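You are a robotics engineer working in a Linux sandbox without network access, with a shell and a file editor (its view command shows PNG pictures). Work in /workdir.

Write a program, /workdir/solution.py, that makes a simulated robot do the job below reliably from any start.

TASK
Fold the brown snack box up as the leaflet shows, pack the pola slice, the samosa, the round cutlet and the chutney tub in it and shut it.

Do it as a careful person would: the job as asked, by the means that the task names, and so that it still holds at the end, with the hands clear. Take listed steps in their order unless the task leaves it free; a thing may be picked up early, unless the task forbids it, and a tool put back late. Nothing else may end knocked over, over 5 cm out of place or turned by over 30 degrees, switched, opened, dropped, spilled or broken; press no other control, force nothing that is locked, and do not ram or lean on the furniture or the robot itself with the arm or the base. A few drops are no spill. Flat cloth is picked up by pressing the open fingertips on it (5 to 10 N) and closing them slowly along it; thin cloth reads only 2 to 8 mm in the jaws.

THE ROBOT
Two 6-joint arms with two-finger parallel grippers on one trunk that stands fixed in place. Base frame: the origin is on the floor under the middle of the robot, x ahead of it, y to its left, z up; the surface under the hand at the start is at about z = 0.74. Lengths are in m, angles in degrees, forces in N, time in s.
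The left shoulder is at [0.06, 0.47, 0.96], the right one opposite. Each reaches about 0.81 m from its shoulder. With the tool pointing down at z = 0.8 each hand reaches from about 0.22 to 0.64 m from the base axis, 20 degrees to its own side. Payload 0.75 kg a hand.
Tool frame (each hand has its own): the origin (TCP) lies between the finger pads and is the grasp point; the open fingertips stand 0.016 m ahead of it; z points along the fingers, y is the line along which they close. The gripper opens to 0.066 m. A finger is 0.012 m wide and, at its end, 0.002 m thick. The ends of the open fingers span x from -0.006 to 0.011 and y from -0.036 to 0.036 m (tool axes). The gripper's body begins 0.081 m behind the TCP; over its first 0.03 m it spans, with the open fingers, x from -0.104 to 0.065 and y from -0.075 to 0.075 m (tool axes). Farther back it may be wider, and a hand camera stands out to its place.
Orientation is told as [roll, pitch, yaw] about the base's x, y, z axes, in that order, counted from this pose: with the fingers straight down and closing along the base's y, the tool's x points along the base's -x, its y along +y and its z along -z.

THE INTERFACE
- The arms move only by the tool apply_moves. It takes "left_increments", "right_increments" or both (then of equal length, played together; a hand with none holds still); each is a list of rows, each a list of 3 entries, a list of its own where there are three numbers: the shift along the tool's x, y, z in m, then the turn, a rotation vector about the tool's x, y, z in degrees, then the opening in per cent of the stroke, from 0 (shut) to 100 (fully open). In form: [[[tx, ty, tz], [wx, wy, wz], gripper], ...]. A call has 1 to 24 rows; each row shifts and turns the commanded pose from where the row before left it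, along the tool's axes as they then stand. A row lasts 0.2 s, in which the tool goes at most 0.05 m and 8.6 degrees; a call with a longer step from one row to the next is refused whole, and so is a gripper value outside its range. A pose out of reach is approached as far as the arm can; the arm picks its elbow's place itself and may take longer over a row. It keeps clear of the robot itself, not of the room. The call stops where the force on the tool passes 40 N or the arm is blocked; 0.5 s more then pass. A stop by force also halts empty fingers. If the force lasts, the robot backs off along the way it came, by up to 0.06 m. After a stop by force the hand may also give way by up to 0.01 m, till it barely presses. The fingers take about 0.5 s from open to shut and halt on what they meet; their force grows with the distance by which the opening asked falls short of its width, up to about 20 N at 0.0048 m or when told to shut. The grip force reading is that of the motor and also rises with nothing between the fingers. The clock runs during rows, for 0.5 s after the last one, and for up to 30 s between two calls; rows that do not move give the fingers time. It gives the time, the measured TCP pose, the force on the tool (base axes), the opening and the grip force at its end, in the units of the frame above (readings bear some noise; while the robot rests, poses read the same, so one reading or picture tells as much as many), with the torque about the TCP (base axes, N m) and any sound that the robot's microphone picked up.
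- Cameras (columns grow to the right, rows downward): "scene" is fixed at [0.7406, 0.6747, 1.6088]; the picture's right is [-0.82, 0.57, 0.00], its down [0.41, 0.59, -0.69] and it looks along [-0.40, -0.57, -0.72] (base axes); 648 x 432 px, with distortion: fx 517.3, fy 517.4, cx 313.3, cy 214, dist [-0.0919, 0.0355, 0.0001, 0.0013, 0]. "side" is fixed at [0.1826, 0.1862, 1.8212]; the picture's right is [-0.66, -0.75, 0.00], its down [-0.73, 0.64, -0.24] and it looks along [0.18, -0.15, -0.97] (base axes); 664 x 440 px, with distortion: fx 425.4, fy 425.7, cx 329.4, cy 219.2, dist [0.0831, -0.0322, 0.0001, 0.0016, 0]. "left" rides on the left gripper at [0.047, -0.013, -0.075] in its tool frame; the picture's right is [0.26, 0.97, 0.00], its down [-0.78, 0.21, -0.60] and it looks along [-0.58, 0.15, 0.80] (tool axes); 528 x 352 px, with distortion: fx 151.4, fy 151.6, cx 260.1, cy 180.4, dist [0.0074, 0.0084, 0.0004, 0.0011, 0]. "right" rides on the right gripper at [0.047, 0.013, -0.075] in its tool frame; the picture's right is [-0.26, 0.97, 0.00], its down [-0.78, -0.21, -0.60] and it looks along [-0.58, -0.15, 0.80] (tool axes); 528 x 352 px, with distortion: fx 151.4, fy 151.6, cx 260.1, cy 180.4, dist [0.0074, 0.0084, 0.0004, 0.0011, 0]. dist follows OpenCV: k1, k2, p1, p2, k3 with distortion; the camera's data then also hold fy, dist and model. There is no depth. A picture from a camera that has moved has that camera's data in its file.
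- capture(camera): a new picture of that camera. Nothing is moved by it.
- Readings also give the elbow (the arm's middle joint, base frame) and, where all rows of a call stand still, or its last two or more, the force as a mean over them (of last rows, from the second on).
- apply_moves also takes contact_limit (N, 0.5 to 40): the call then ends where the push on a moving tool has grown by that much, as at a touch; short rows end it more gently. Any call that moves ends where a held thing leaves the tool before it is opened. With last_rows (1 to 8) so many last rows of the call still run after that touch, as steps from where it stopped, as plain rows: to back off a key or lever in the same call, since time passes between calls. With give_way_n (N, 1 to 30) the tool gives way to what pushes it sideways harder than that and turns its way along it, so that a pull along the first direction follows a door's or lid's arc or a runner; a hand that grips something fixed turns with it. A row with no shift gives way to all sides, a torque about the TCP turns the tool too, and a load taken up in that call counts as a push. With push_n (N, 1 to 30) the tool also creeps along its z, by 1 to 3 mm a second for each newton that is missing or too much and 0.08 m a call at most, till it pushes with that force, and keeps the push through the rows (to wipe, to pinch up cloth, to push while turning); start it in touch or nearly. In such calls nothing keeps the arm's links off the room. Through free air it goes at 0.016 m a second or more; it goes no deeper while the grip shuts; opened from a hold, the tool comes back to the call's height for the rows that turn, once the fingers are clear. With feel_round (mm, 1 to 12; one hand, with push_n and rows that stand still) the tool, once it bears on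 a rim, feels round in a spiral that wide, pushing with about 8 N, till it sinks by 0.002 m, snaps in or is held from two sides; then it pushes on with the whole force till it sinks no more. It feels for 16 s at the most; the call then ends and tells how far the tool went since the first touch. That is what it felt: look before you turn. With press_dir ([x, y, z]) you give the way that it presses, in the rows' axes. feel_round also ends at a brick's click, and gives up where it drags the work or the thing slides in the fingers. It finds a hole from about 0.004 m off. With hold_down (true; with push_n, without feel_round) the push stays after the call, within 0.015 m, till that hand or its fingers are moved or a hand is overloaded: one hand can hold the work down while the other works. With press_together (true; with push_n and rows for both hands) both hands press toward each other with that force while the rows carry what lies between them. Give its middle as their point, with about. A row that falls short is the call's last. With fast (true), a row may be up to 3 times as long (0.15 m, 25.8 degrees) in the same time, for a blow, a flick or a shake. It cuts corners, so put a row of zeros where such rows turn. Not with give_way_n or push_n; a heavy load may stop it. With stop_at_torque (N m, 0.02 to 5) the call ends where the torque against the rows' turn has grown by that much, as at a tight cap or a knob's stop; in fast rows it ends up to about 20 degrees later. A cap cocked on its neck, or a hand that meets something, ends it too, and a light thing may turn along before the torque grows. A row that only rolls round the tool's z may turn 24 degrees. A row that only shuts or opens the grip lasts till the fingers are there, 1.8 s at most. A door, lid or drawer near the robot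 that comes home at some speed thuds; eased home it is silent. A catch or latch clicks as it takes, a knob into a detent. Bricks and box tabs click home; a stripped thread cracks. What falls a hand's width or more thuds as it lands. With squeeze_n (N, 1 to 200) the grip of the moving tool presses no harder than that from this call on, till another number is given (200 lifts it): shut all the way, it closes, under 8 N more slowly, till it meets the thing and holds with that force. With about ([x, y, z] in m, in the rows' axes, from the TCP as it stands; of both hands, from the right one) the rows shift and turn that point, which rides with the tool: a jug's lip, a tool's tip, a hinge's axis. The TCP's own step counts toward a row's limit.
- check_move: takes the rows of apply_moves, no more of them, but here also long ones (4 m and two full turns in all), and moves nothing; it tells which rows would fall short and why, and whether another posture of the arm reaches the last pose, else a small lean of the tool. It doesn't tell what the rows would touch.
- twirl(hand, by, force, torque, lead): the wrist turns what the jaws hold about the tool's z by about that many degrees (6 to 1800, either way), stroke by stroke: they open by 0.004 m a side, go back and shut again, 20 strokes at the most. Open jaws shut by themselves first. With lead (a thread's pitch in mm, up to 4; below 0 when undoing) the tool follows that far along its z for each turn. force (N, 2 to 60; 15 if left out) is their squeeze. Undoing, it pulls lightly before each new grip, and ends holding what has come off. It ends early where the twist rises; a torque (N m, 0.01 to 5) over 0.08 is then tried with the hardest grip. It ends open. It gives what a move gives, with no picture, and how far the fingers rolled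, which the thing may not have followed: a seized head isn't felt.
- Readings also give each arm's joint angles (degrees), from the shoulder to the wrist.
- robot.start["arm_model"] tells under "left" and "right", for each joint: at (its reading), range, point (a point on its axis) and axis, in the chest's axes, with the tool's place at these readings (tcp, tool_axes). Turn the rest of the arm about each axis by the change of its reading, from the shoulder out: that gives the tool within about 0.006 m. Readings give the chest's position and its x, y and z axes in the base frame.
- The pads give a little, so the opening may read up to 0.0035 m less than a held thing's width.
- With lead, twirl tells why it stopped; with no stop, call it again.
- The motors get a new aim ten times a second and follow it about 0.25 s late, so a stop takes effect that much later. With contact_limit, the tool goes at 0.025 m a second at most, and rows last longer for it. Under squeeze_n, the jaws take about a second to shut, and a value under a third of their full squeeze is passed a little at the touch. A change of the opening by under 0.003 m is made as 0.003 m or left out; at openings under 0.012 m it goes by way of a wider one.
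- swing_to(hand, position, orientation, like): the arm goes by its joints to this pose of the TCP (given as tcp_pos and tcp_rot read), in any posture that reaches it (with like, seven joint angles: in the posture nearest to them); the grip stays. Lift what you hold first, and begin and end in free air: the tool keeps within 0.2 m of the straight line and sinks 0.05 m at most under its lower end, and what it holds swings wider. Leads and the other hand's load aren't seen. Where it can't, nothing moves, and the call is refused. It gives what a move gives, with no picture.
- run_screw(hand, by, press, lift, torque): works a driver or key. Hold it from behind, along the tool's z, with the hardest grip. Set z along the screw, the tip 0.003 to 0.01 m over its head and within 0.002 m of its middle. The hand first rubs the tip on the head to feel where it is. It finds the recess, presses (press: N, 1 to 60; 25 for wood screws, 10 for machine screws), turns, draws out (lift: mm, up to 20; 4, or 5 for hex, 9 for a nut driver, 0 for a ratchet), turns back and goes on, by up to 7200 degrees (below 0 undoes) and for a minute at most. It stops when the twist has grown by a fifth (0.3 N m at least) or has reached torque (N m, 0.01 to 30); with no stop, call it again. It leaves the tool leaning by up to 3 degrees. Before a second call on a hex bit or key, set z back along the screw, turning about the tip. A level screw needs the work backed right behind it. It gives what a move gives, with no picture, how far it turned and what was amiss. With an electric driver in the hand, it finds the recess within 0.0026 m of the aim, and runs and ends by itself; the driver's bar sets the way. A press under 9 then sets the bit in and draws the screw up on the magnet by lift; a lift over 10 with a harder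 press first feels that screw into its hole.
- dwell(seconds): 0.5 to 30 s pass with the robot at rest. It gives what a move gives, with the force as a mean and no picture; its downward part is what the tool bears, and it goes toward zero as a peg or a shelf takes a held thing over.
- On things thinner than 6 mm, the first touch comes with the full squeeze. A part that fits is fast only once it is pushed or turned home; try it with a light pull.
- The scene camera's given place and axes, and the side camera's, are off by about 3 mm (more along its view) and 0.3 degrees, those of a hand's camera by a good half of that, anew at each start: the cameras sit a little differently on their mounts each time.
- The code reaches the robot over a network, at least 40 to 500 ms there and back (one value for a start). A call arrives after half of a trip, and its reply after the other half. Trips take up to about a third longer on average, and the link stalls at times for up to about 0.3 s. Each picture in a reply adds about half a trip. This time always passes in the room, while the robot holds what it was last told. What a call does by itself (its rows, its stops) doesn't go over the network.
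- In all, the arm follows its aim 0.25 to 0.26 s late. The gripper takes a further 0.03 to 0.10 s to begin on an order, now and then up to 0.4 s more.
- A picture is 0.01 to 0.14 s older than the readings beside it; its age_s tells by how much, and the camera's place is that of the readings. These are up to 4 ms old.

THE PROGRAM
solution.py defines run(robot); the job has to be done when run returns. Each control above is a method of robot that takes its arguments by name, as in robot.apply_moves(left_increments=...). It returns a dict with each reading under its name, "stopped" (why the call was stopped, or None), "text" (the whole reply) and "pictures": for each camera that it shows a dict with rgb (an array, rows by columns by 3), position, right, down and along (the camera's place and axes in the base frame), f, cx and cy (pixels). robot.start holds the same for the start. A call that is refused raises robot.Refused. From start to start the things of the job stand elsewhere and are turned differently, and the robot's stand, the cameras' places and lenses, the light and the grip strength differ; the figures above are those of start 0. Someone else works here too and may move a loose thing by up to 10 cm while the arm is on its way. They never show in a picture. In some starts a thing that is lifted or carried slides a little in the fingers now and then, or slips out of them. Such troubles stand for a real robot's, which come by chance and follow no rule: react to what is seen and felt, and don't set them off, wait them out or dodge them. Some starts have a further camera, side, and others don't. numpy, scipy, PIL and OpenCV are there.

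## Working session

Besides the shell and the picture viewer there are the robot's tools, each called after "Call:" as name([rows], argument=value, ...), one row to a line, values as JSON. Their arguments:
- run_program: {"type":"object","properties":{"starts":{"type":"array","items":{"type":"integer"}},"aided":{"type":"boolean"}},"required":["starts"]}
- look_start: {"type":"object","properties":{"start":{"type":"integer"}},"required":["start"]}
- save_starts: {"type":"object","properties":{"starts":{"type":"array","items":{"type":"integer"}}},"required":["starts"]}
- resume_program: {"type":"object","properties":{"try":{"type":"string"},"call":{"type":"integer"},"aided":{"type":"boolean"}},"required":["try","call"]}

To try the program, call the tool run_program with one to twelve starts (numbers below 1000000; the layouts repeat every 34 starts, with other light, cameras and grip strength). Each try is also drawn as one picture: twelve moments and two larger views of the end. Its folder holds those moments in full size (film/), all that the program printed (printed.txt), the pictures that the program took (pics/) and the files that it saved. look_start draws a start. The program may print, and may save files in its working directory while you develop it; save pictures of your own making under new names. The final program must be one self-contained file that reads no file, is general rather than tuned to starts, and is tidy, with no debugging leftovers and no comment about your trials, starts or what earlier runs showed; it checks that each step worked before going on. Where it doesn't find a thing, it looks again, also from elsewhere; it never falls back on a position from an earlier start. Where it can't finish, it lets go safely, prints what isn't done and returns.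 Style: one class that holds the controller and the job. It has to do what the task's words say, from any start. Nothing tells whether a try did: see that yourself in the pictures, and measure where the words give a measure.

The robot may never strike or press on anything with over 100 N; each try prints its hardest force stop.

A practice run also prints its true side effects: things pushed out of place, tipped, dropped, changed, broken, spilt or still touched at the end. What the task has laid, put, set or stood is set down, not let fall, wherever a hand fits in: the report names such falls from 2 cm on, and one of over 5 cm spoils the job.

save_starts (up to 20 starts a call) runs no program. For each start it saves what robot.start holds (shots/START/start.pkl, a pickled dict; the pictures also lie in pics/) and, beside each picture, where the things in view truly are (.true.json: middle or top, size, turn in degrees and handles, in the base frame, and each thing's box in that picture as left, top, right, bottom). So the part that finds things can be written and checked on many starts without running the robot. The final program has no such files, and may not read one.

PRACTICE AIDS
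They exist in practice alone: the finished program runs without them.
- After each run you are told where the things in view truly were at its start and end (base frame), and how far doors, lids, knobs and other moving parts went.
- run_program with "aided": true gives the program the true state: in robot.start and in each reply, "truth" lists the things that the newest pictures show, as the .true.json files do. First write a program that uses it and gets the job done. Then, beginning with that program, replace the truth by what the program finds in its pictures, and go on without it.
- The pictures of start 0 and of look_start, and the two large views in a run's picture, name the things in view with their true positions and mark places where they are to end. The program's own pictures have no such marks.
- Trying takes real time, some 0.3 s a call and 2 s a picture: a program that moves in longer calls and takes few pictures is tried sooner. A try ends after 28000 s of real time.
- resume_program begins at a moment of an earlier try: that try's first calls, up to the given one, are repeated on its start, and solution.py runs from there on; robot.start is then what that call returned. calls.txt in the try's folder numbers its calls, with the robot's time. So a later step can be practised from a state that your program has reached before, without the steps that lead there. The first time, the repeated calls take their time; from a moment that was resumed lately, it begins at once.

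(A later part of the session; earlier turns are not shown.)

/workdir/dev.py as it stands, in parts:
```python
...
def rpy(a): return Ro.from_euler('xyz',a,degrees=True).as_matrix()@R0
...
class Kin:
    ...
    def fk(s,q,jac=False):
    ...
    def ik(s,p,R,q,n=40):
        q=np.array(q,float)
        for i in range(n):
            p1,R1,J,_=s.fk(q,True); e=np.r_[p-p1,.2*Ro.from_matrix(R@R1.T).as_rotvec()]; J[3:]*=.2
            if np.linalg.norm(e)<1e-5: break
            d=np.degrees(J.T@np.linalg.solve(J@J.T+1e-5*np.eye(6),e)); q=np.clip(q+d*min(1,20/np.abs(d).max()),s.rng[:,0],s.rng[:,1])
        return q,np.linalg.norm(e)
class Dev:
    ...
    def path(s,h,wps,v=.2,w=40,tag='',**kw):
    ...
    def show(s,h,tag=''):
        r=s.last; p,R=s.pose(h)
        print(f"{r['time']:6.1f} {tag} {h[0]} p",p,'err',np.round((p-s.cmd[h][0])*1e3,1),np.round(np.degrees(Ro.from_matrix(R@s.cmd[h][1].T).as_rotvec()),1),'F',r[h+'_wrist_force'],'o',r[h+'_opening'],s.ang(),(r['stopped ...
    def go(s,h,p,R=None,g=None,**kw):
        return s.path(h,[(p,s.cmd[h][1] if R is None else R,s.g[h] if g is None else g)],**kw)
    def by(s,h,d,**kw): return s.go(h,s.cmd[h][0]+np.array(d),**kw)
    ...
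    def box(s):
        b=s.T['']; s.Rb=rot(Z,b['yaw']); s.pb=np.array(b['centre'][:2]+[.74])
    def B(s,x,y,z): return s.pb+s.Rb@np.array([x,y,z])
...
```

```bash
cd /workdir; python3 -c "
import json,glob
f=glob.glob('shots/3/**/*side*.true.json',recursive=True)[0]
for t in json.load(open(f))['things']: print(t)
"; cat geo.py mont.py; ls shots/3 shots/3/pics
```

```text
{'name': 'brown snack box', 'centre': [0.351, 0.113, 0.741], 'size': [0.193, 0.203, 0.003], 'yaw': 0.0, 'tilt': 0, 'foot_top_z': [0.74, 0.743], 'box': [268, 232, 361, 326]}
{'name': 'pola slice', 'centre': [0.344, -0.199, 0.761], 'size': [0.079, 0.048, 0.022], 'yaw': 71.0, 'tilt': 0, 'foot_top_z': [0.75, 0.772], 'box': [410, 226, 443, 247]}
{'name': 'brown snack box inside', 'top': [0.351, 0.115, 0.743], 'size': [0.166, 0.166], 'yaw': 0.0}
{'name': 'samosa', 'centre': [0.422, -0.225, 0.759], 'size': [0.05, 0.045, 0.019], 'yaw': 71.0, 'tilt': 0, 'foot_top_z': [0.75, 0.769], 'box': [414, 198, 433, 216]}
{'name': 'round cutlet', 'centre': [0.502, -0.253, 0.759], 'size': [0.05, 0.05, 0.019], 'yaw': -109.0, 'tilt': 0, 'foot_top_z': [0.75, 0.769], 'box': [411, 169, 431, 187]}
{'name': 'chutney tub', 'centre': [0.58, -0.28, 0.761], 'size': [0.047, 0.047, 0.023], 'yaw': 71.0, 'tilt': 0, 'foot_top_z': [0.75, 0.773], 'box': [410, 141, 428, 159]}
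{'name': 'brown snack box front wall', 'centre': [0.35, -0.012, 0.741], 'moves': 'turns', 'axis': [-1.0, 0.01, 0.0], 'pivot': [0.35, 0.012, 0.741], 'now': -0.0, 'shut_open': [90.0, 0.0], 'box': [336, 226, 380, 299]}
{'name': 'brown snack box wall top', 'centre': [0.35, -0.04, 0.741], 'moves': 'turns', 'axis': [-1.0, 0.01, 0.0], 'pivot': [0.35, -0.036, 0.741], 'now': -0.0, 'shut_open': [90.0, 0.0], 'box': [355, 230, 381, 291]}
{'name': 'brown snack box left side', 'centre': [0.23, 0.114, 0.741], 'moves': 'turns', 'axis': [0.01, 1.0, 0.0], 'pivot': [0.254, 0.114, 0.741], 'now': 0.0, 'shut_open': [90.0, 0.0], 'box': [283, 299, 367, 344]}
{'name': 'brown snack box right side', 'centre': [0.471, 0.113, 0.741], 'moves': 'turns', 'axis': [-0.01, -1.0, 0.0], 'pivot': [0.447, 0.113, 0.741], 'now': 0.0, 'shut_open': [90.0, 0.0], 'box': [254, 230, 278, 254]}
{'name': 'brown snack box inner wall', 'centre': [0.35, -0.067, 0.741], 'handles': [[0.35, -0.082, 0.741]], 'moves': 'turns', 'axis': [-1.0, 0.01, 0.0], 'pivot': [0.35, -0.043, 0.741], 'now': 0.0, 'shut_open': [90.0, 0.0], 'box': [357, 220, 398, 290]}
{'name': 'brown snack box left front ear', 'centre': [0.23, -0.013, 0.741], 'handles': [[0.239, -0.036, 0.741]], 'moves': 'turns', 'axis': [-1.0, 0.01, 0.0], 'pivot': [0.229, 0.016, 0.741], 'now': -0.0, 'shut_open': [90.0, 0.0], 'box': [360, 292, 388, 316]}
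{'name': 'brown snack box right front ear', 'centre': [0.471, -0.015, 0.741], 'handles': [[0.466, -0.037, 0.741]], 'moves': 'turns', 'axis': [-1.0, 0.01, 0.0], 'pivot': [0.471, 0.015, 0.741], 'now': -0.0, 'shut_open': [90.0, 0.0]}
{'name': 'brown snack box back wall', 'centre': [0.351, 0.239, 0.741], 'moves': 'turns', 'axis': [1.0, -0.01, 0.0], 'pivot': [0.351, 0.215, 0.741], 'now': -0.0, 'shut_open': [90.0, 0.0], 'box': [240, 254, 281, 333]}
{'name': 'small white board', 'centre': [0.462, -0.239, 0.745], 'size': [0.11, 0.34, 0.01], 'yaw': 71.0, 'tilt': 0, 'foot_top_z': [0.74, 0.75], 'box': [397, 139, 448, 256]}
{'name': 'brown snack box left back ear', 'centre': [0.231, 0.239, 0.741], 'handles': [[0.241, 0.26, 0.741]], 'moves': 'turns', 'axis': [1.0, -0.01, 0.0], 'pivot': [0.23, 0.212, 0.741], 'now': 0.0, 'shut_open': [90.0, 0.0], 'box': [261, 326, 289, 349]}
import numpy as np, cv2, json, glob, pickle
def proj(c,P):
    P=np.asarray(P,float); d=P-np.array(c['position'])
    z=d@np.array(c['along']); x=d@np.array(c['right'])/z; y=d@np.array(c['down'])/z
    k1,k2,p1,p2,k3=c['dist']; r2=x*x+y*y; s=1+k1*r2+k2*r2*r2+k3*r2**3
    u=x*s+2*p1*x*y+p2*(r2+2*x*x); v=y*s+p1*(r2+2*y*y)+2*p2*x*y
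    return np.stack([c['f']*u+c['cx'],c['fy']*v+c['cy']],-1),z
def truth(s):
    T={}
    for f in glob.glob(f'shots/{s}/pics/*.true.json'):
        for t in json.load(open(f))['things']: T[t['name']]=t
    return T
def ortho(c,cx,cy,yaw,z,xr,yr,res):
    X,Y=np.meshgrid(np.arange(xr[0],xr[1],res),np.arange(yr[1],yr[0],-res))
    a=np.radians(yaw); P=np.stack([cx+X*np.cos(a)-Y*np.sin(a),cy+X*np.sin(a)+Y*np.cos(a),0*X+z],-1)
    uv,d=proj(c,P); uv[d<0.01]=-100
    return cv2.remap(c['rgb'],uv[...,0].astype('f'),uv[...,1].astype('f'),cv2.INTER_CUBIC)
import sys,cv2,numpy as np
def mont(files,out,cols=4,w=480,labels=None):
    ims=[]
    for i,f in enumerate(files):
        im=cv2.imread(f) if isinstance(f,str) else f
        im=cv2.resize(im,(w,int(w*2/3)),interpolation=cv2.INTER_AREA if im.shape[1]>w else cv2.INTER_CUBIC)
        cv2.putText(im,str(labels[i] if labels else i),(5,18),0,0.6,(0,255,255),2)
        ims.append(im)
    while len(ims)%cols: ims.append(np.zeros_like(ims[0]))
    cv2.imwrite(out,np.vstack([np.hstack(ims[i:i+cols]) for i in range(0,len(ims),cols)]))
if __name__=='__main__':
    mont(sys.argv[4:],sys.argv[1],int(sys.argv[2]),int(sys.argv[3]),labels=[f.split('/')[-1][:-4] for f in sys.argv[4:]])
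shots/3:
pics
start.pkl

shots/3/pics:
000_left.json
000_left.png
000_left.true.json
000_right.json
000_right.png
000_right.true.json
000_scene.json
000_scene.png
000_scene.true.json
000_side.json
000_side.png
000_side.true.json
```

View /workdir/v/blank.png

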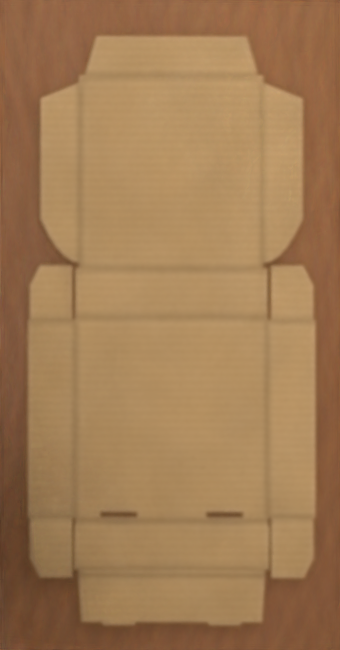

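```bash
cd /workdir; cat t5.py; python3 -c "
import pickle
D=pickle.load(open('D.pkl','rb')); print(type(D), D.keys() if isinstance(D,dict) else len(D))
s=pickle.load(open('shots/1/start.pkl','rb')); print(s['arm_model']['left']); print(s['text'][:3000])"
```

```text
from vis import *
out=[];D=[]
for run in('008_start1','008_start6'):
  log,pics=pickle.load(open(f'runs/{run}/log.pkl','rb')); M=mounts(start_of(run)); print(M['left'][0],M['right'][0])
  box=None
  for n,c,r,tr in pics:
    box=true_box(tr,box); v=hand_view(n,c,r,M)
    if not v['tool']: continue
    b,(w,),sup,cov=fit_box(box,[v],np.zeros(6),{},[[.008]*3+[.07]*3],reaches=(25,25,25,16,16,12,8,5,3,3))
    s=np.sum(list(sup.values()),0)
    e=np.r_[w['tool'][0]-v['tool'][0],rotvec(w['tool'][1]@v['tool'][1].T)]
    D.append((run,n,r,e,cov[-6:,-6:],s))
    if len(D)%3==0: print(n,v['tool'][0],'d',np.round(e*([1e3]*3+[57]*3),1),s.round(),np.round(np.sqrt(np.diag(cov))[-6:]*([1e3]*3+[57]*3),1))
    out.append(draw(w,b))
mont(out[::9],'v/a.png',4,480)
pickle.dump(D,open('D.pkl','wb'))
<class 'list'> 104
{'at': [54.26, 27.63, 0.0, 66.94, -0.04, 86.73, 53.94], 'range': [[-175.0, 175.0], [-104.0, 70.0], [0.0, 0.0], [2.0, 178.0], [-175.0, 175.0], [-105.0, 126.0], [-175.0, 175.0]], 'point': [[0.06, 0.47, -0.048], [0.06, 0.47, 0.0], [0.06, 0.47, 0.0], [0.1721, 0.3142, 0.2382], [0.2885, 0.1524, 0.2222], [0.3468, 0.0715, 0.2142], [0.3454, 0.0735, 0.1095]], 'axis': [[0.0, 0.0, -1.0], [0.8117, 0.5841, 0.0], [0.0, 0.0, 0.0], [0.8117, 0.5841, 0.0], [-0.5822, 0.8091, 0.0797], [0.8117, 0.584, 0.0007], [0.0127, -0.0189, 0.9997]], 'slides': [False, False, False, False, False, False, False], 'tcp': [0.3443, 0.0753, 0.0145], 'tool_axes': [[-0.9999, 0.0048, 0.012], [0.005, 0.9998, 0.0188], [-0.0119, 0.0189, -0.9998]]}
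time: 0.0
left_tcp_pos: [0.3444, 0.0752, 0.9745]
left_tcp_rot: [1.1, 0.7, -0.3]
left_wrist_force: [0.3, 0.0, 0.0]
left_ft_torque: [-0.04, 0.0, -0.03]
left_opening: 0.0659
left_grasp_force: 0.1
left_joint angles: [54.3, 27.6, 0.0, 66.9, 0.0, 86.7, 53.9]
left_elbow: [0.1719, 0.3141, 1.1978]
right_tcp_pos: [0.3417, -0.293, 1.0759]
right_tcp_rot: [-0.7, 0.9, 0.1]
right_wrist_force: [0.3, 0.0, 0.2]
right_ft_torque: [0.04, 0.02, -0.02]
right_opening: 0.0659
right_grasp_force: 0.1
right_joint angles: [32.2, -4.2, 0.0, 92.0, -0.1, 93.5, 32.0]
right_elbow: [0.0909, -0.45, 1.2638]
chest position: [0.0001, 0.0001, 0.9599]
chest axes: [[1.0, 0.0, 0.0], [0.0, 1.0, 0.0], [0.0, 0.0, 1.0]]
```

```bash
cd /workdir; cat > t7.py <<'E'
from dev import *
np.set_printoptions(precision=2)
K={h:Kin(pickle.load(open('shots/0/start.pkl','rb'))['arm_model'][h]) for h in('left','right')}
D=pickle.load(open('D.pkl','rb'))
def grav(R,J,P):
    ax=J[3:].T; com=[(P[2]+P[1])/2,(P[3]+P[2])/2,P[4],P[4]+.11*R[:,2]-.02*R[:,0]]; ms=[.9,.8,.5,.9]
    return np.array([sum(m*np.cross(c-P[j],-9.8*Z)@ax[j] for k,(m,c) in enumerate(zip(ms,com)) if k>=min(j-1,3) ) if j else 0 for j in range(6)])
for model in ('const','joint','joint+mount','joint+mount+grav','joint+mount+grav+base','joint+mount+sincos','joint+mount+grav+sincos+base'):
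 print(model)
 for run in('008_start1','008_start6'):
  for H in K:
    A=[];B=[];W=[]
    for rn,h,r,e,cov,s in D:
        if rn!=run or h!=H or s[0]<.5*s[1]: continue
        q=np.array(r[h+'_joint angles'])[[0,1,3,4,5,6]]
        p,R,J,P=K[h].fk(q,True); cols=[]
        if 'const' in model: cols.append(np.eye(6)*[.01,.01,.01,.05,.05,.05])
        if 'joint' in model: cols.append(J*.03)
        if 'mount' in model:
            M=np.zeros((6,6)); M[:3,:3]=R*.002; M[3:,3:]=R*.004; M[:3,3:]=np.cross(R.T,R@[-.047,0,.075]).T*.004; cols.append(M)
        if 'grav' in model: cols.append(J*grav(R,J,P)*.005)
        if 'base' in model:
            M=np.eye(6); M[:3,3:]=np.cross(np.eye(3),p-P[1]).T; cols.append(M*[.003,.003,.003,.01,.01,.01])
        if 'sincos' in model: cols+= [J*np.sin(np.radians(q))*.01,J*np.cos(np.radians(q))*.01]
        A.append(np.hstack(cols));B.append(e);W.append(np.linalg.inv(cov+np.diag([.0005]*3+[.002]*3)**2))
    N=len(A); res=[]
    for i in range(N):
        Hs=np.eye(A[0].shape[1])+sum(a.T@w@a for j,(a,w) in enumerate(zip(A,W)) if j!=i)
        x=np.linalg.solve(Hs,sum(a.T@w@b for j,(a,w,b) in enumerate(zip(A,W,B)) if j!=i))
        res.append((B[i]-A[i]@x)*([1e3]*3+[57.3]*3))
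    res=np.array(res); print('  ',run,H,N,np.median(abs(res),0)*1.48,'q',np.degrees(x[:6]*.03), x[12:18]*.005*57.3 if 'grav' in model else '')
E
python3 t7.py
```

```text
const
   008_start1 left 26 [2.31 3.19 1.9  0.52 0.84 0.43] q [-0.26 -0.55  0.29  0.91 -1.07 -2.19] 
   008_start1 right 26 [3.24 3.1  1.8  0.53 0.71 0.7 ] q [ 1.01 -1.19 -0.16  1.38  2.25 -2.36] 
   008_start6 left 26 [4.57 3.24 2.01 0.98 0.83 0.66] q [-0.4  -1.54  0.46 -1.86 -1.    0.29] 
   008_start6 right 26 [1.3  0.8  0.68 0.23 0.29 0.1 ] q [-0.12  0.11  0.14  0.21  0.1   0.2 ] 
joint
   008_start1 left 26 [1.38 3.03 0.79 0.3  0.38 0.19] q [ 1.07 -0.46  0.47 -2.23 -0.75 -1.75] 
   008_start1 right 26 [1.39 2.75 1.01 0.41 0.24 0.26] q [-1.95 -0.03  0.01  4.09  0.51  0.88] 
   008_start6 left 26 [2.16 2.96 1.36 0.27 0.39 0.32] q [ 0.73 -1.5   1.8   1.05 -3.83  0.67] 
   008_start6 right 26 [1.47 0.86 0.74 0.22 0.21 0.12] q [-0.   -0.17  0.11  0.34 -0.11 -0.52] 
joint+mount
   008_start1 left 26 [1.33 1.39 0.59 0.17 0.27 0.12] q [ 0.93 -0.02  0.05 -2.13 -0.76 -1.85] 
   008_start1 right 26 [1.12 1.24 0.58 0.21 0.25 0.2 ] q [-1.81 -0.38  0.45  4.15  0.6   0.91] 
   008_start6 left 26 [2.3  2.48 1.44 0.33 0.41 0.28] q [ 0.73 -1.42  1.66  1.   -3.78  0.66] 
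   008_start6 right 26 [1.02 0.63 0.55 0.12 0.16 0.14] q [-0.09 -0.07  0.01  0.31  0.1  -0.56] 
joint+mount+grav
   008_start1 left 26 [0.81 1.37 0.69 0.2  0.28 0.13] q [ 0.9   0.01  0.9  -2.08 -0.64 -1.91] [ 0.    0.02 -0.24  0.01  0.04  0.01]
   008_start1 right 26 [1.07 1.21 0.52 0.23 0.21 0.18] q [-1.81 -0.17 -0.09  4.15  0.5   0.91] [ 0.   -0.03  0.14 -0.03  0.23 -0.18]
   008_start6 left 26 [1.87 2.54 1.44 0.32 0.4  0.28] q [ 0.74 -1.61  0.99  0.96 -3.75  0.7 ] [ 0.   -0.    0.18  0.34  0.62 -0.59]
   008_start6 right 26 [1.14 0.66 0.58 0.13 0.2  0.13] q [-0.09 -0.   -0.37  0.31  0.08 -0.55] [ 0.   -0.01  0.1   0.1   0.06  0.  ]
joint+mount+grav+base
   008_start1 left 26 [0.42 1.06 0.69 0.15 0.18 0.11] q [ 0.35 -0.26 -0.09 -2.32 -0.57 -2.3 ] [ 0.   -0.01 -0.05 -0.12 -0.04  0.03]
   008_start1 right 26 [0.45 0.4  0.35 0.07 0.11 0.1 ] q [-0.81  0.48 -0.02  4.33  0.8   1.68] [ 0.    0.    0.   -0.07  0.04 -0.  ]
   008_start6 left 26 [1.35 1.67 1.16 0.19 0.36 0.24] q [ 0.66 -3.1   0.8   0.45 -3.26  0.95] [ 0.    0.04  0.07 -0.3   0.6  -0.45]
   008_start6 right 26 [0.6  0.42 0.38 0.11 0.22 0.07] q [-0.42  0.2  -0.28 -0.03  0.07 -0.75] [ 0.   -0.01  0.07  0.06 -0.03  0.03]
joint+mount+sincos
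   008_start1 left 26 [0.74 1.4  0.7  0.19 0.32 0.16] q [ 0.67 -0.1   0.14 -1.79 -0.89 -1.87] 
   008_start1 right 26 [1.2  1.29 0.54 0.22 0.27 0.2 ] q [-1.35 -0.33  0.63  4.31  0.1   0.89] 
   008_start6 left 26 [1.33 1.84 1.14 0.44 0.35 0.3 ] q [ 0.99 -3.12  0.62  1.16 -4.9   0.56] 
   008_start6 right 26 [1.19 0.77 0.82 0.13 0.2  0.14] q [-0.12 -0.39 -0.   -0.01  0.15 -0.54] 
joint+mount+grav+sincos+base
   008_start1 left 26 [0.46 1.05 0.66 0.15 0.17 0.1 ] q [ 0.18 -0.34 -0.05 -2.16 -0.67 -2.27] [ 0.    0.   -0.01 -0.    0.03  0.01]
   008_start1 right 26 [0.39 0.41 0.35 0.07 0.13 0.09] q [-0.7   0.62  0.04  4.07  0.63  1.67] [ 0.   -0.03 -0.02 -0.06  0.07  0.03]
   008_start6 left 26 [0.83 1.25 0.94 0.29 0.31 0.16] q [ 0.75 -3.86 -0.81  0.53 -4.72  0.74] [ 0.    0.18  0.01 -0.47  0.14 -0.27]
   008_start6 right 26 [0.53 0.43 0.41 0.13 0.2  0.09] q [-0.39 -0.24  0.23 -0.01  0.09 -0.72] [ 0.   -0.01 -0.03 -0.05  0.05  0.01]
```

```bash
cd /workdir; cat > t8.py <<'E'
from dev import *
from scipy.optimize import least_squares
K={h:Kin(pickle.load(open('shots/0/start.pkl','rb'))['arm_model'][h]) for h in('left','right')}
np.set_printoptions(precision=3)
for run in ('008_start1','008_start6'):
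  log,pics=pickle.load(open(f'runs/{run}/log.pkl','rb'))
  st=pickle.load(open(f'shots/{run[-1]}/start.pkl','rb'))
  for H in K:
    A=[];prev=None;M=[];G=[];dq=[]
    p0=np.array(st[H+'_tcp_pos'])
    for h,cmd,r in log:
        if h!=H: continue
        q=np.array(r[h+'_joint angles'])[[0,1,3,4,5,6]]
        qm,_=K[h].ik(np.array(r[h+'_tcp_pos']),rpy(r[h+'_tcp_rot']),q)
        p,R,J,P=K[h].fk(qm,True); dq.append(qm-q)
        qc,e=K[h].ik(*cmd,q)
        tau=J.T@np.r_[r[h+'_wrist_force'],r[h+'_ft_torque']]
        if prev is not None:
            A.append(np.r_[qm-qc,tau,qc-prev,q]); T=np.eye(6); T[:3,3:]=np.cross(np.eye(3),cmd[0]-p0).T*1; M.append(np.degrees(np.linalg.solve(J,T)))
            ax=J[3:].T; com=[(P[2]+P[1])/2,(P[3]+P[2])/2,P[4],P[4]+.11*R[:,2]-.02*R[:,0]]; ms=[.9,.8,.5,.9]
            G.append([sum(m*np.cross(c-P[j],-9.8*Z)@ax[j] for k,(m,c) in enumerate(zip(ms,com)) if k>=min(j-1,3) ) if j else 0 for j in range(6)])
        prev=qc
    A=np.array(A);M=np.array(M);G=np.array(G)
    def res(x): return (A[:,:6]-M@x[:6]-A[:,6:12]*x[6:12]-G*x[12:18]).ravel()
    f=least_squares(res,np.zeros(18),loss='soft_l1',f_scale=.1); x=f.x
    print(run,H,'dq',np.std(dq,0),'\noff',x[:3]*1e3,np.degrees(x[3:6]),'\nkp',57.3/x[6:12],'\ngrav',x[12:18],'\nres',np.sqrt((f.fun.reshape(-1,6)**2).mean(0)))
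    ok=abs(A[:,12:18])>1.5
    print(' fric tau',[np.round(np.percentile((-A[:,6+j]*np.sign(A[:,12+j]))[ok[:,j]],[10,50,90]),2) for j in range(6)])
E
python3 t8.py
```

```text
008_start1 left dq [0.035 0.217 0.281 0.049 0.144 0.079] 
off [1.367 0.06  6.14 ] [-1.208 -0.494 -0.056] 
kp [5432.534  339.595  122.562 -146.961 -369.288    6.742] 
grav [127.821  -0.039   0.134   0.079   1.707 -13.077] 
res [0.752 4.31  9.95  0.774 5.108 1.604]
 fric tau [array([-0.52, -0.06,  0.32]), array([-0.72, -0.01,  1.07]), array([0.64, 1.4 , 1.87]), array([-0.16, -0.03,  0.15]), array([-1.22, -0.7 ,  0.55]), array([0.01, 0.04, 0.08])]
008_start1 right dq [0.033 0.154 0.29  0.06  0.155 0.071] 
off [  1.972   1.995 -18.603] [ 1.146 -1.173 -0.001] 
kp [ 400.785 -208.395   88.027 -167.257 -734.483   17.405] 
grav [ 2.873 -0.139  1.001  0.753 -2.204  2.314] 
res [0.241 1.973 4.391 0.484 2.9   0.82 ]
 fric tau [array([-0.57, -0.02,  0.4 ]), array([-0.93, -0.17,  1.24]), array([0.54, 1.51, 2.1 ]), array([-0.16, -0.01,  0.14]), array([-1.87, -0.91,  0.04]), array([0.  , 0.03, 0.06])]
008_start6 left dq [0.035 0.044 0.067 0.048 0.059 0.055] 
off [ 0.974 -0.302  8.351] [-1.068 -0.578  0.028] 
kp [-635.908  197.195  122.609 -860.129 -400.714   10.226] 
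grav [-4.777  0.079  0.119  0.194  0.351  0.35 ] 
res [0.243 0.772 0.356 0.198 0.288 0.255]
 fric tau [array([-0.45, -0.02,  0.27]), array([-0.63, -0.04,  0.86]), array([0.46, 1.23, 1.81]), array([-0.21,  0.04,  0.15]), array([-1.48, -0.65,  0.28]), array([0.01, 0.04, 0.07])]
008_start6 right dq [0.038 0.047 0.07  0.054 0.061 0.066] 
off [ 0.493 -0.048  3.336] [-0.007 -0.998 -0.204] 
kp [ 191.041   81.134  146.455 -220.409 -420.383    8.685] 
grav [-20.023   0.095   0.12    0.435   0.121   2.048] 
res [0.292 0.818 0.392 0.238 0.32  0.3  ]
 fric tau [array([-0.38,  0.04,  0.49]), array([-0.57,  0.02,  0.93]), array([0.29, 1.25, 1.67]), array([-0.14, -0.02,  0.14]), array([-1.23, -0.75,  0.23]), array([0.02, 0.04, 0.07])]
```

```bash
cd /workdir; cat > solution.py <<'E'
import sys; sys.path.insert(0,'/workdir')
from dev import *
def run(robot):
    d=Dev(robot); d.box(); L=[]
    def note(tag,h):
        L.append((tag,h,d.cmd[h],{k:v for k,v in d.last.items() if k!='pictures'}))
    def swing(h,p,a):
        d.last=robot.swing_to(hand=h,position=list(map(float,p)),orientation=list(map(float,a)),like=d.last[h+'_joint angles']); d.cmd[h]=(np.array(p,float),rpy(a)); d.show(h,'swing'); note('swing',h)
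    swing('right',[.3,-.42,1.05],[0,0,0]); print(d.last['text'][-400:])
    h='left'; K=d.kin[h]
    swing(h,[.36,.2,.92],[0,0,-30])
    for i in range(2):
        d.last=robot.dwell(seconds=2); d.show(h,'dwell')
    q0,_=K.ik(*d.cmd[h],d.q(h))
    for j in range(6):
        for a in (3,3.3,3.6,3.3,3,2.7,2.4,2.1,1.8,1.5,1,0,-3,0):
            q=q0.copy(); q[j]+=a; p,R=K.fk(q); d.go(h,p,R); note(('j',j,a),h)
    d.go(h,d.B(0,0,.06),rpy([0,0,-30]),g=0)
    d.by(h,[0,0,-.06],v=.02,contact_limit=3); note('touch',h)
    d.by(h,[0,0,.05]); 
    d.go(h,d.cmd[h][0]+[0,0,.05]); p=d.cmd[h][0]; swing(h,p,[0,0,-30]); swing(h,p,[0,0,-30])
    d.go(h,d.B(0,0,.04)); 
    for i in range(16):
        d.by(h,[0,0,-.003]); note(('press',i),h)
        if d.last[h+'_wrist_force'][2]>16: break
    q0,_=K.ik(*d.cmd[h],d.q(h))
    for j,amp in enumerate((2,.6,1,4,1.5,4)):
        for a in (.5,1,.5,0,-.5,-1,-.5,0):
            q=q0.copy(); q[j]+=a*amp; p,R=K.fk(q); d.go(h,p,R); note(('c',j,a*amp),h)
    d.by(h,[0,0,.1])
    pickle.dump(L,open('log.pkl','wb'))
E
```

```text
(no output)
```

Call:
run_program(starts=[6], aided=true)

```text
start 6: the program ran to its end; ended at 146 s after 154 calls; force stops 0; side effects: none; picture: runs/009_start6/film.png
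truly, at the start (base frame, m): brown snack box middle [0.349, 0.02, 0.741], turned -9.0 degrees; pola slice middle [0.59, -0.346, 0.761], turned -91.0 degrees; brown snack box inside top [0.349, 0.022, 0.743], turned -9.0 degrees; samosa middle [0.507, -0.345, 0.759], turned -91.0 degrees; round cutlet middle [0.423, -0.344, 0.759], turned 89.0 degrees; chutney tub middle [0.34, -0.342, 0.761], turned -91.0 degrees; brown snack box left side middle [0.23, 0.038, 0.741], turned to 0.0 degrees (shut 90.0, open 0.0); brown snack box front wall middle [0.33, -0.105, 0.741], turned to -0.0 degrees (shut 90.0, open 0.0); brown snack box right side middle [0.468, 0.002, 0.741], turned to 0.0 degrees (shut 90.0, open 0.0); brown snack box back wall middle [0.368, 0.144, 0.741], turned to -0.0 degrees (shut 90.0, open 0.0); brown snack box wall top middle [0.326, -0.132, 0.741], turned to -0.0 degrees (shut 90.0, open 0.0); brown snack box left front ear middle [0.211, -0.088, 0.741], turned to -0.0 degrees (shut 90.0, open 0.0); brown snack box right front ear middle [0.449, -0.124, 0.741], turned to -0.0 degrees (shut 90.0, open 0.0); brown snack box inner wall middle [0.322, -0.158, 0.741], turned to 0.0 degrees (shut 90.0, open 0.0); brown snack box left back ear middle [0.248, 0.162, 0.741], turned to 0.0 degrees (shut 90.0, open 0.0); brown snack box right back ear middle [0.487, 0.126, 0.741], turned to 0.0 degrees (shut 90.0, open 0.0)
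truly, at the end (base frame, m): brown snack box middle [0.351, 0.015, 0.741], turned -9.0 degrees; pola slice middle [0.59, -0.346, 0.761], turned -91.0 degrees; brown snack box inside top [0.351, 0.016, 0.743], turned -9.0 degrees; samosa middle [0.507, -0.345, 0.759], turned -91.0 degrees; round cutlet middle [0.423, -0.344, 0.759], turned 89.0 degrees; chutney tub middle [0.34, -0.342, 0.761], turned -91.0 degrees; brown snack box left side middle [0.232, 0.033, 0.742], turned to 0.0 degrees (shut 90.0, open 0.0); brown snack box front wall middle [0.332, -0.11, 0.742], turned to 0.0 degrees (shut 90.0, open 0.0); brown snack box back wall middle [0.37, 0.139, 0.742], turned to 0.0 degrees (shut 90.0, open 0.0); brown snack box right side middle [0.471, -0.003, 0.742], turned to 0.0 degrees (shut 90.0, open 0.0); brown snack box wall top middle [0.328, -0.137, 0.742], turned to -0.0 degrees (shut 90.0, open 0.0); brown snack box left front ear middle [0.213, -0.093, 0.742], turned to 0.0 degrees (shut 90.0, open 0.0); brown snack box left back ear middle [0.251, 0.157, 0.742], turned to 0.0 degrees (shut 90.0, open 0.0); brown snack box inner wall middle [0.324, -0.163, 0.742], turned to -0.0 degrees (shut 90.0, open 0.0); brown snack box right front ear middle [0.451, -0.129, 0.742], turned to 0.0 degrees (shut 90.0, open 0.0); brown snack box right back ear middle [0.489, 0.12, 0.742], turned to 0.2 degrees (shut 90.0, open 0.0)
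truly, parts that move: brown snack box left side turns from 90 (shut) to 0 (open) degrees: 0 at the start, 0 to 0 on the way, 0 at the end; brown snack box front wall turns from 90 (shut) to 0 (open) degrees: -0 at the start, -0 to -0 on the way, 0 at the end; brown snack box right side turns from 90 (shut) to 0 (open) degrees: 0 at the start, 0 to 0 on the way, 0 at the end; brown snack box back wall turns from 90 (shut) to 0 (open) degrees: -0 at the start, -0 to -0 on the way, 0 at the end; brown snack box wall top turns from 90 (shut) to 0 (open) degrees: -0 at the start, -0 to -0 on the way, -0 at the end; brown snack box left front ear turns from 90 (shut) to 0 (open) degrees: -0 at the start, -0 to -0 on the way, 0 at the end; brown snack box right front ear turns from 90 (shut) to 0 (open) degrees: -0 at the start, -0 to -0 on the way, 0 at the end; brown snack box inner wall turns from 90 (shut) to 0 (open) degrees: 0 at the start, 0 to 0 on the way, -0 at the end
```

```bash
cd /workdir; head -12 runs/009_start6/out.txt | cut -c1-200; cat > t9.py <<'E'
from dev import *
K={h:Kin(pickle.load(open('shots/0/start.pkl','rb'))['arm_model'][h]) for h in('left','right')}
np.set_printoptions(precision=2)
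L=pickle.load(open('runs/009_start6/log.pkl','rb'))
row={}
for tag,h,cmd,r in L:
    q=np.array(r[h+'_joint angles'])[[0,1,3,4,5,6]]
    qm,_=K[h].ik(np.array(r[h+'_tcp_pos']),rpy(r[h+'_tcp_rot']),q); p,R,J,P=K[h].fk(qm,True); qc,_=K[h].ik(*cmd,q)
    tau=J.T@np.r_[r[h+'_wrist_force'],r[h+'_ft_torque']]
    if tag[0] in 'jc' and tag!='touch': row.setdefault(tag[:2],[]).append((tag[2],(qm-qc)[tag[1]],tau[tag[1]]))
    else: print(tag,qm-qc,tau,r[h+'_wrist_force'],round(p[2]*1e3,1),round(cmd[0][2]*1e3,1))
for k,v in row.items(): print(k); print(np.array(v).T)
E
python3 t9.py
```

```text
   1.1 swing r p [ 0.3018 -0.4209  1.0458] err [ 1.8 -0.9 -4.2] [0.  0.8 0. ] F [2.3, -0.2, 0.6] o 0.066 box [0.349, 0.02, 0.741] -9.0 0  
, 1.1409]
right_tcp_pos: [0.3018, -0.4209, 1.0458]
right_tcp_rot: [0.0, 0.8, 0.0]
right_wrist_force: [2.3, -0.2, 0.6]
right_ft_torque: [0.03, -0.06, 0.05]
right_opening: 0.066
right_grasp_force: 0.1
right_joint angles: [11.3, -20.7, 0.0, 113.7, 0.2, 87.7, 11.3]
right_elbow: [0.011, -0.4801, 1.2621]
chest position: [-0.0, -0.0, 0.9599]
chest axes: [[1.0, 0.0, 0.0], [0.0, 1.0, 0.0], [0.0, 0.0, 1.0]]
swing [-0.42  0.86  0.09  0.16 -0.17 -0.43] [-0.11 -0.02 -0.72 -0.11 -0.51 -0.05] [2.3, -0.2, 0.6] 1045.8 1050.0
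swing [ 0.33  1.52  0.13 -0.05 -0.    0.54] [-0.01 -0.06 -1.02  0.1  -0.65  0.07] [2.4, -2.4, -0.2] 908.7 920.0
touch [ 0.14 -0.15  0.31 -0.08  1.    0.08] [ 0.11  0.35 -0.07  0.01 -0.23  0.01] [0.3, -0.9, -1.1] 756.3 756.3
swing [ 0.25  1.38  0.32 -0.02  0.    0.05] [ 0.22 -0.35 -1.44  0.1  -1.07  0.01] [2.6, -4.9, -0.5] 841.9 856.3
swing [ 0.24  1.37  0.37 -0.02 -0.04  0.04] [-0.41 -0.14 -0.9  -0.12 -0.7   0.02] [2.6, -2.7, -0.5] 841.7 856.3
('press', 0) [ 0.13  0.67 -0.03 -0.09  0.08  0.07] [ 0.15 -0.76 -0.44  0.09 -0.01  0.04] [-0.1, -0.5, 1.4] 770.9 777.0
('press', 1) [ 0.15  0.64 -0.01 -0.09  0.09  0.19] [ 0.09 -1.24 -0.86  0.05 -0.18  0.02] [0.4, -1.0, 2.0] 768.1 774.0
('press', 2) [ 0.12  0.49  0.2  -0.09  0.02  0.16] [ 0.24 -1.2  -0.92  0.14 -0.25  0.06] [0.3, -1.5, 1.8] 765.5 771.0
('press', 3) [ 0.1   0.4   0.24 -0.09  0.08  0.14] [ 0.44 -0.34 -0.36  0.18 -0.13  0.04] [-0.3, -1.2, 0.4] 763.2 768.0
('press', 4) [ 0.08  0.52  0.34 -0.03  0.17  0.09] [ 0.3  -0.14  0.29  0.07  0.33  0.01] [-1.2, 0.8, 0.9] 758.6 765.0
('press', 5) [ 0.08  0.47  0.29 -0.09  0.18  0.12] [-0.05 -1.18  0.21  0.02  0.68 -0.01] [-1.6, 2.7, 3.5] 756.3 762.0
('press', 6) [ 0.08  0.15  0.29 -0.09  0.5   0.12] [ 0.35 -2.6   0.12  0.13  1.22  0.01] [-3.5, 4.2, 7.2] 756.3 759.0
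('press', 7) [ 0.09 -0.18  0.31 -0.14  0.72  0.16] [ 0.05 -3.79  0.24  0.1   1.84  0.06] [-4.6, 6.8, 10.6] 756.3 756.0
('press', 8) [ 0.08 -0.53  0.41 -0.14  0.75  0.15] [ 0.06 -6.16 -0.84  0.11  1.92  0.03] [-4.7, 7.0, 15.2] 756.1 753.0
('press', 9) [ 0.06 -0.83  0.37 -0.09  0.96  0.1 ] [-0.09 -7.44 -1.06  0.04  2.29  0.02] [-5.3, 8.5, 18.3] 756.1 750.0
('j', 0)
[[ 3.    3.3   3.6   3.3   3.    2.7   2.4   2.1   1.8   1.5   1.    0.   -3.    0.  ]
 [-0.15 -0.28 -0.31 -0.04  0.3   0.32  0.35  0.24  0.22  0.21  0.23  0.24  0.23 -0.06]
 [-0.02  0.02 -0.26 -0.01 -0.04 -0.17  0.2  -0.33  0.22  0.09  0.03  0.04 -0.03 -0.17]]
('j', 1)
[[ 3.    3.3   3.6   3.3   3.    2.7   2.4   2.1   1.8   1.5   1.    0.   -3.    0.  ]
 [ 0.12  0.06  0.19  0.58  0.85  1.16  1.44  1.6   1.72  1.67  1.73  1.52  1.61  0.12]
 [ 0.02 -0.55 -0.34 -0.28 -0.23  0.36  0.56  0.29  0.86  0.36  0.74  0.18  0.69 -0.55]]
('j', 2)
[[ 3.    3.3   3.6   3.3   3.    2.7   2.4   2.1   1.8   1.5   1.    0.   -3.    0.  ]
 [ 0.26  0.28  0.3   0.65  0.81  0.89  0.78  0.77  1.01  1.04  1.17  1.01  1.23  0.11]
 [-0.31 -0.12 -0.77  0.84  1.76  1.49  1.44  1.71  1.09  0.79  1.18  1.34  1.54 -0.54]]
('j', 3)
[[ 3.    3.3   3.6   3.3   3.    2.7   2.4   2.1   1.8   1.5   1.    0.   -3.    0.  ]
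 [-0.32 -0.17 -0.36 -0.04  0.26  0.11 -0.04  0.15  0.11  0.43  0.26  0.25  0.19 -0.33]
 [ 0.11  0.13 -0.01 -0.12 -0.06  0.04  0.01 -0.01 -0.01 -0.02 -0.05  0.02  0.09 -0.07]]
('j', 4)
[[ 3.    3.3   3.6   3.3   3.    2.7   2.4   2.1   1.8   1.5   1.    0.   -3.    0.  ]
 [-0.06 -0.39 -0.07 -0.08  0.01  0.32 -0.05  0.25  0.31  0.39  0.33 -0.01  0.18 -0.3 ]
 [ 0.21 -0.38  0.34  0.13  0.12  0.32 -0.18  0.27  0.33  0.57  0.21 -0.14  0.26  0.3 ]]
('j', 5)
[[ 3.    3.3   3.6   3.3   3.    2.7   2.4   2.1   1.8   1.5   1.    0.   -3.    0.  ]
 [-0.23 -0.18 -0.12  0.19  0.47  0.67  0.39  0.65  0.33  0.63  0.53  0.58  0.64 -0.13]
 [-0.05 -0.05 -0.03 -0.02  0.07  0.03  0.06  0.05  0.04  0.04  0.05  0.03  0.03 -0.05]]
('c', 0)
[[ 1.    2.    1.    0.   -1.   -2.   -1.    0.  ]
 [-0.89 -1.82 -0.72  0.13  1.1   2.08  1.06  0.06]
 [-0.58 -2.28 -1.35 -0.09  1.07  2.33  0.84  0.33]]
('c', 1)
[[ 0.3   0.6   0.3   0.   -0.3  -0.6  -0.3   0.  ]
 [-1.06 -1.36 -0.98 -0.6  -0.3   0.01 -0.34 -0.61]
 [-9.47 -9.04 -8.55 -7.34 -7.69 -5.64 -7.52 -7.99]]
('c', 2)
[[ 0.5   1.    0.5   0.   -0.5  -1.   -0.5   0.  ]
 [-0.56 -1.06 -0.47  0.02  0.41  0.64  0.19 -0.28]
 [-2.87 -4.75 -3.13 -2.19 -0.82 -0.42 -3.08 -2.94]]
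('c', 3)
[[ 2.    4.    2.    0.   -2.   -4.   -2.    0.  ]
 [-0.63 -0.59  0.29  0.55  0.87  1.2  -0.14 -0.11]
 [-0.38 -0.56 -0.03  0.34  0.61  1.    0.13  0.01]]
('c', 4)
[[ 0.75  1.5   0.75  0.   -0.75 -1.5  -0.75  0.  ]
 [-0.3  -0.86 -0.12  0.66  0.94  0.72  0.03 -0.33]
 [-0.04 -1.03 -0.53  0.71  1.02  1.49  0.82  0.18]]
('c', 5)
[[ 2.    4.    2.    0.   -2.   -4.   -2.    0.  ]
 [-0.29 -0.52  0.6   0.59  0.62  0.42 -0.4  -0.09]
 [-0.07 -0.11  0.1   0.11  0.12  0.09 -0.03 -0.12]]
```

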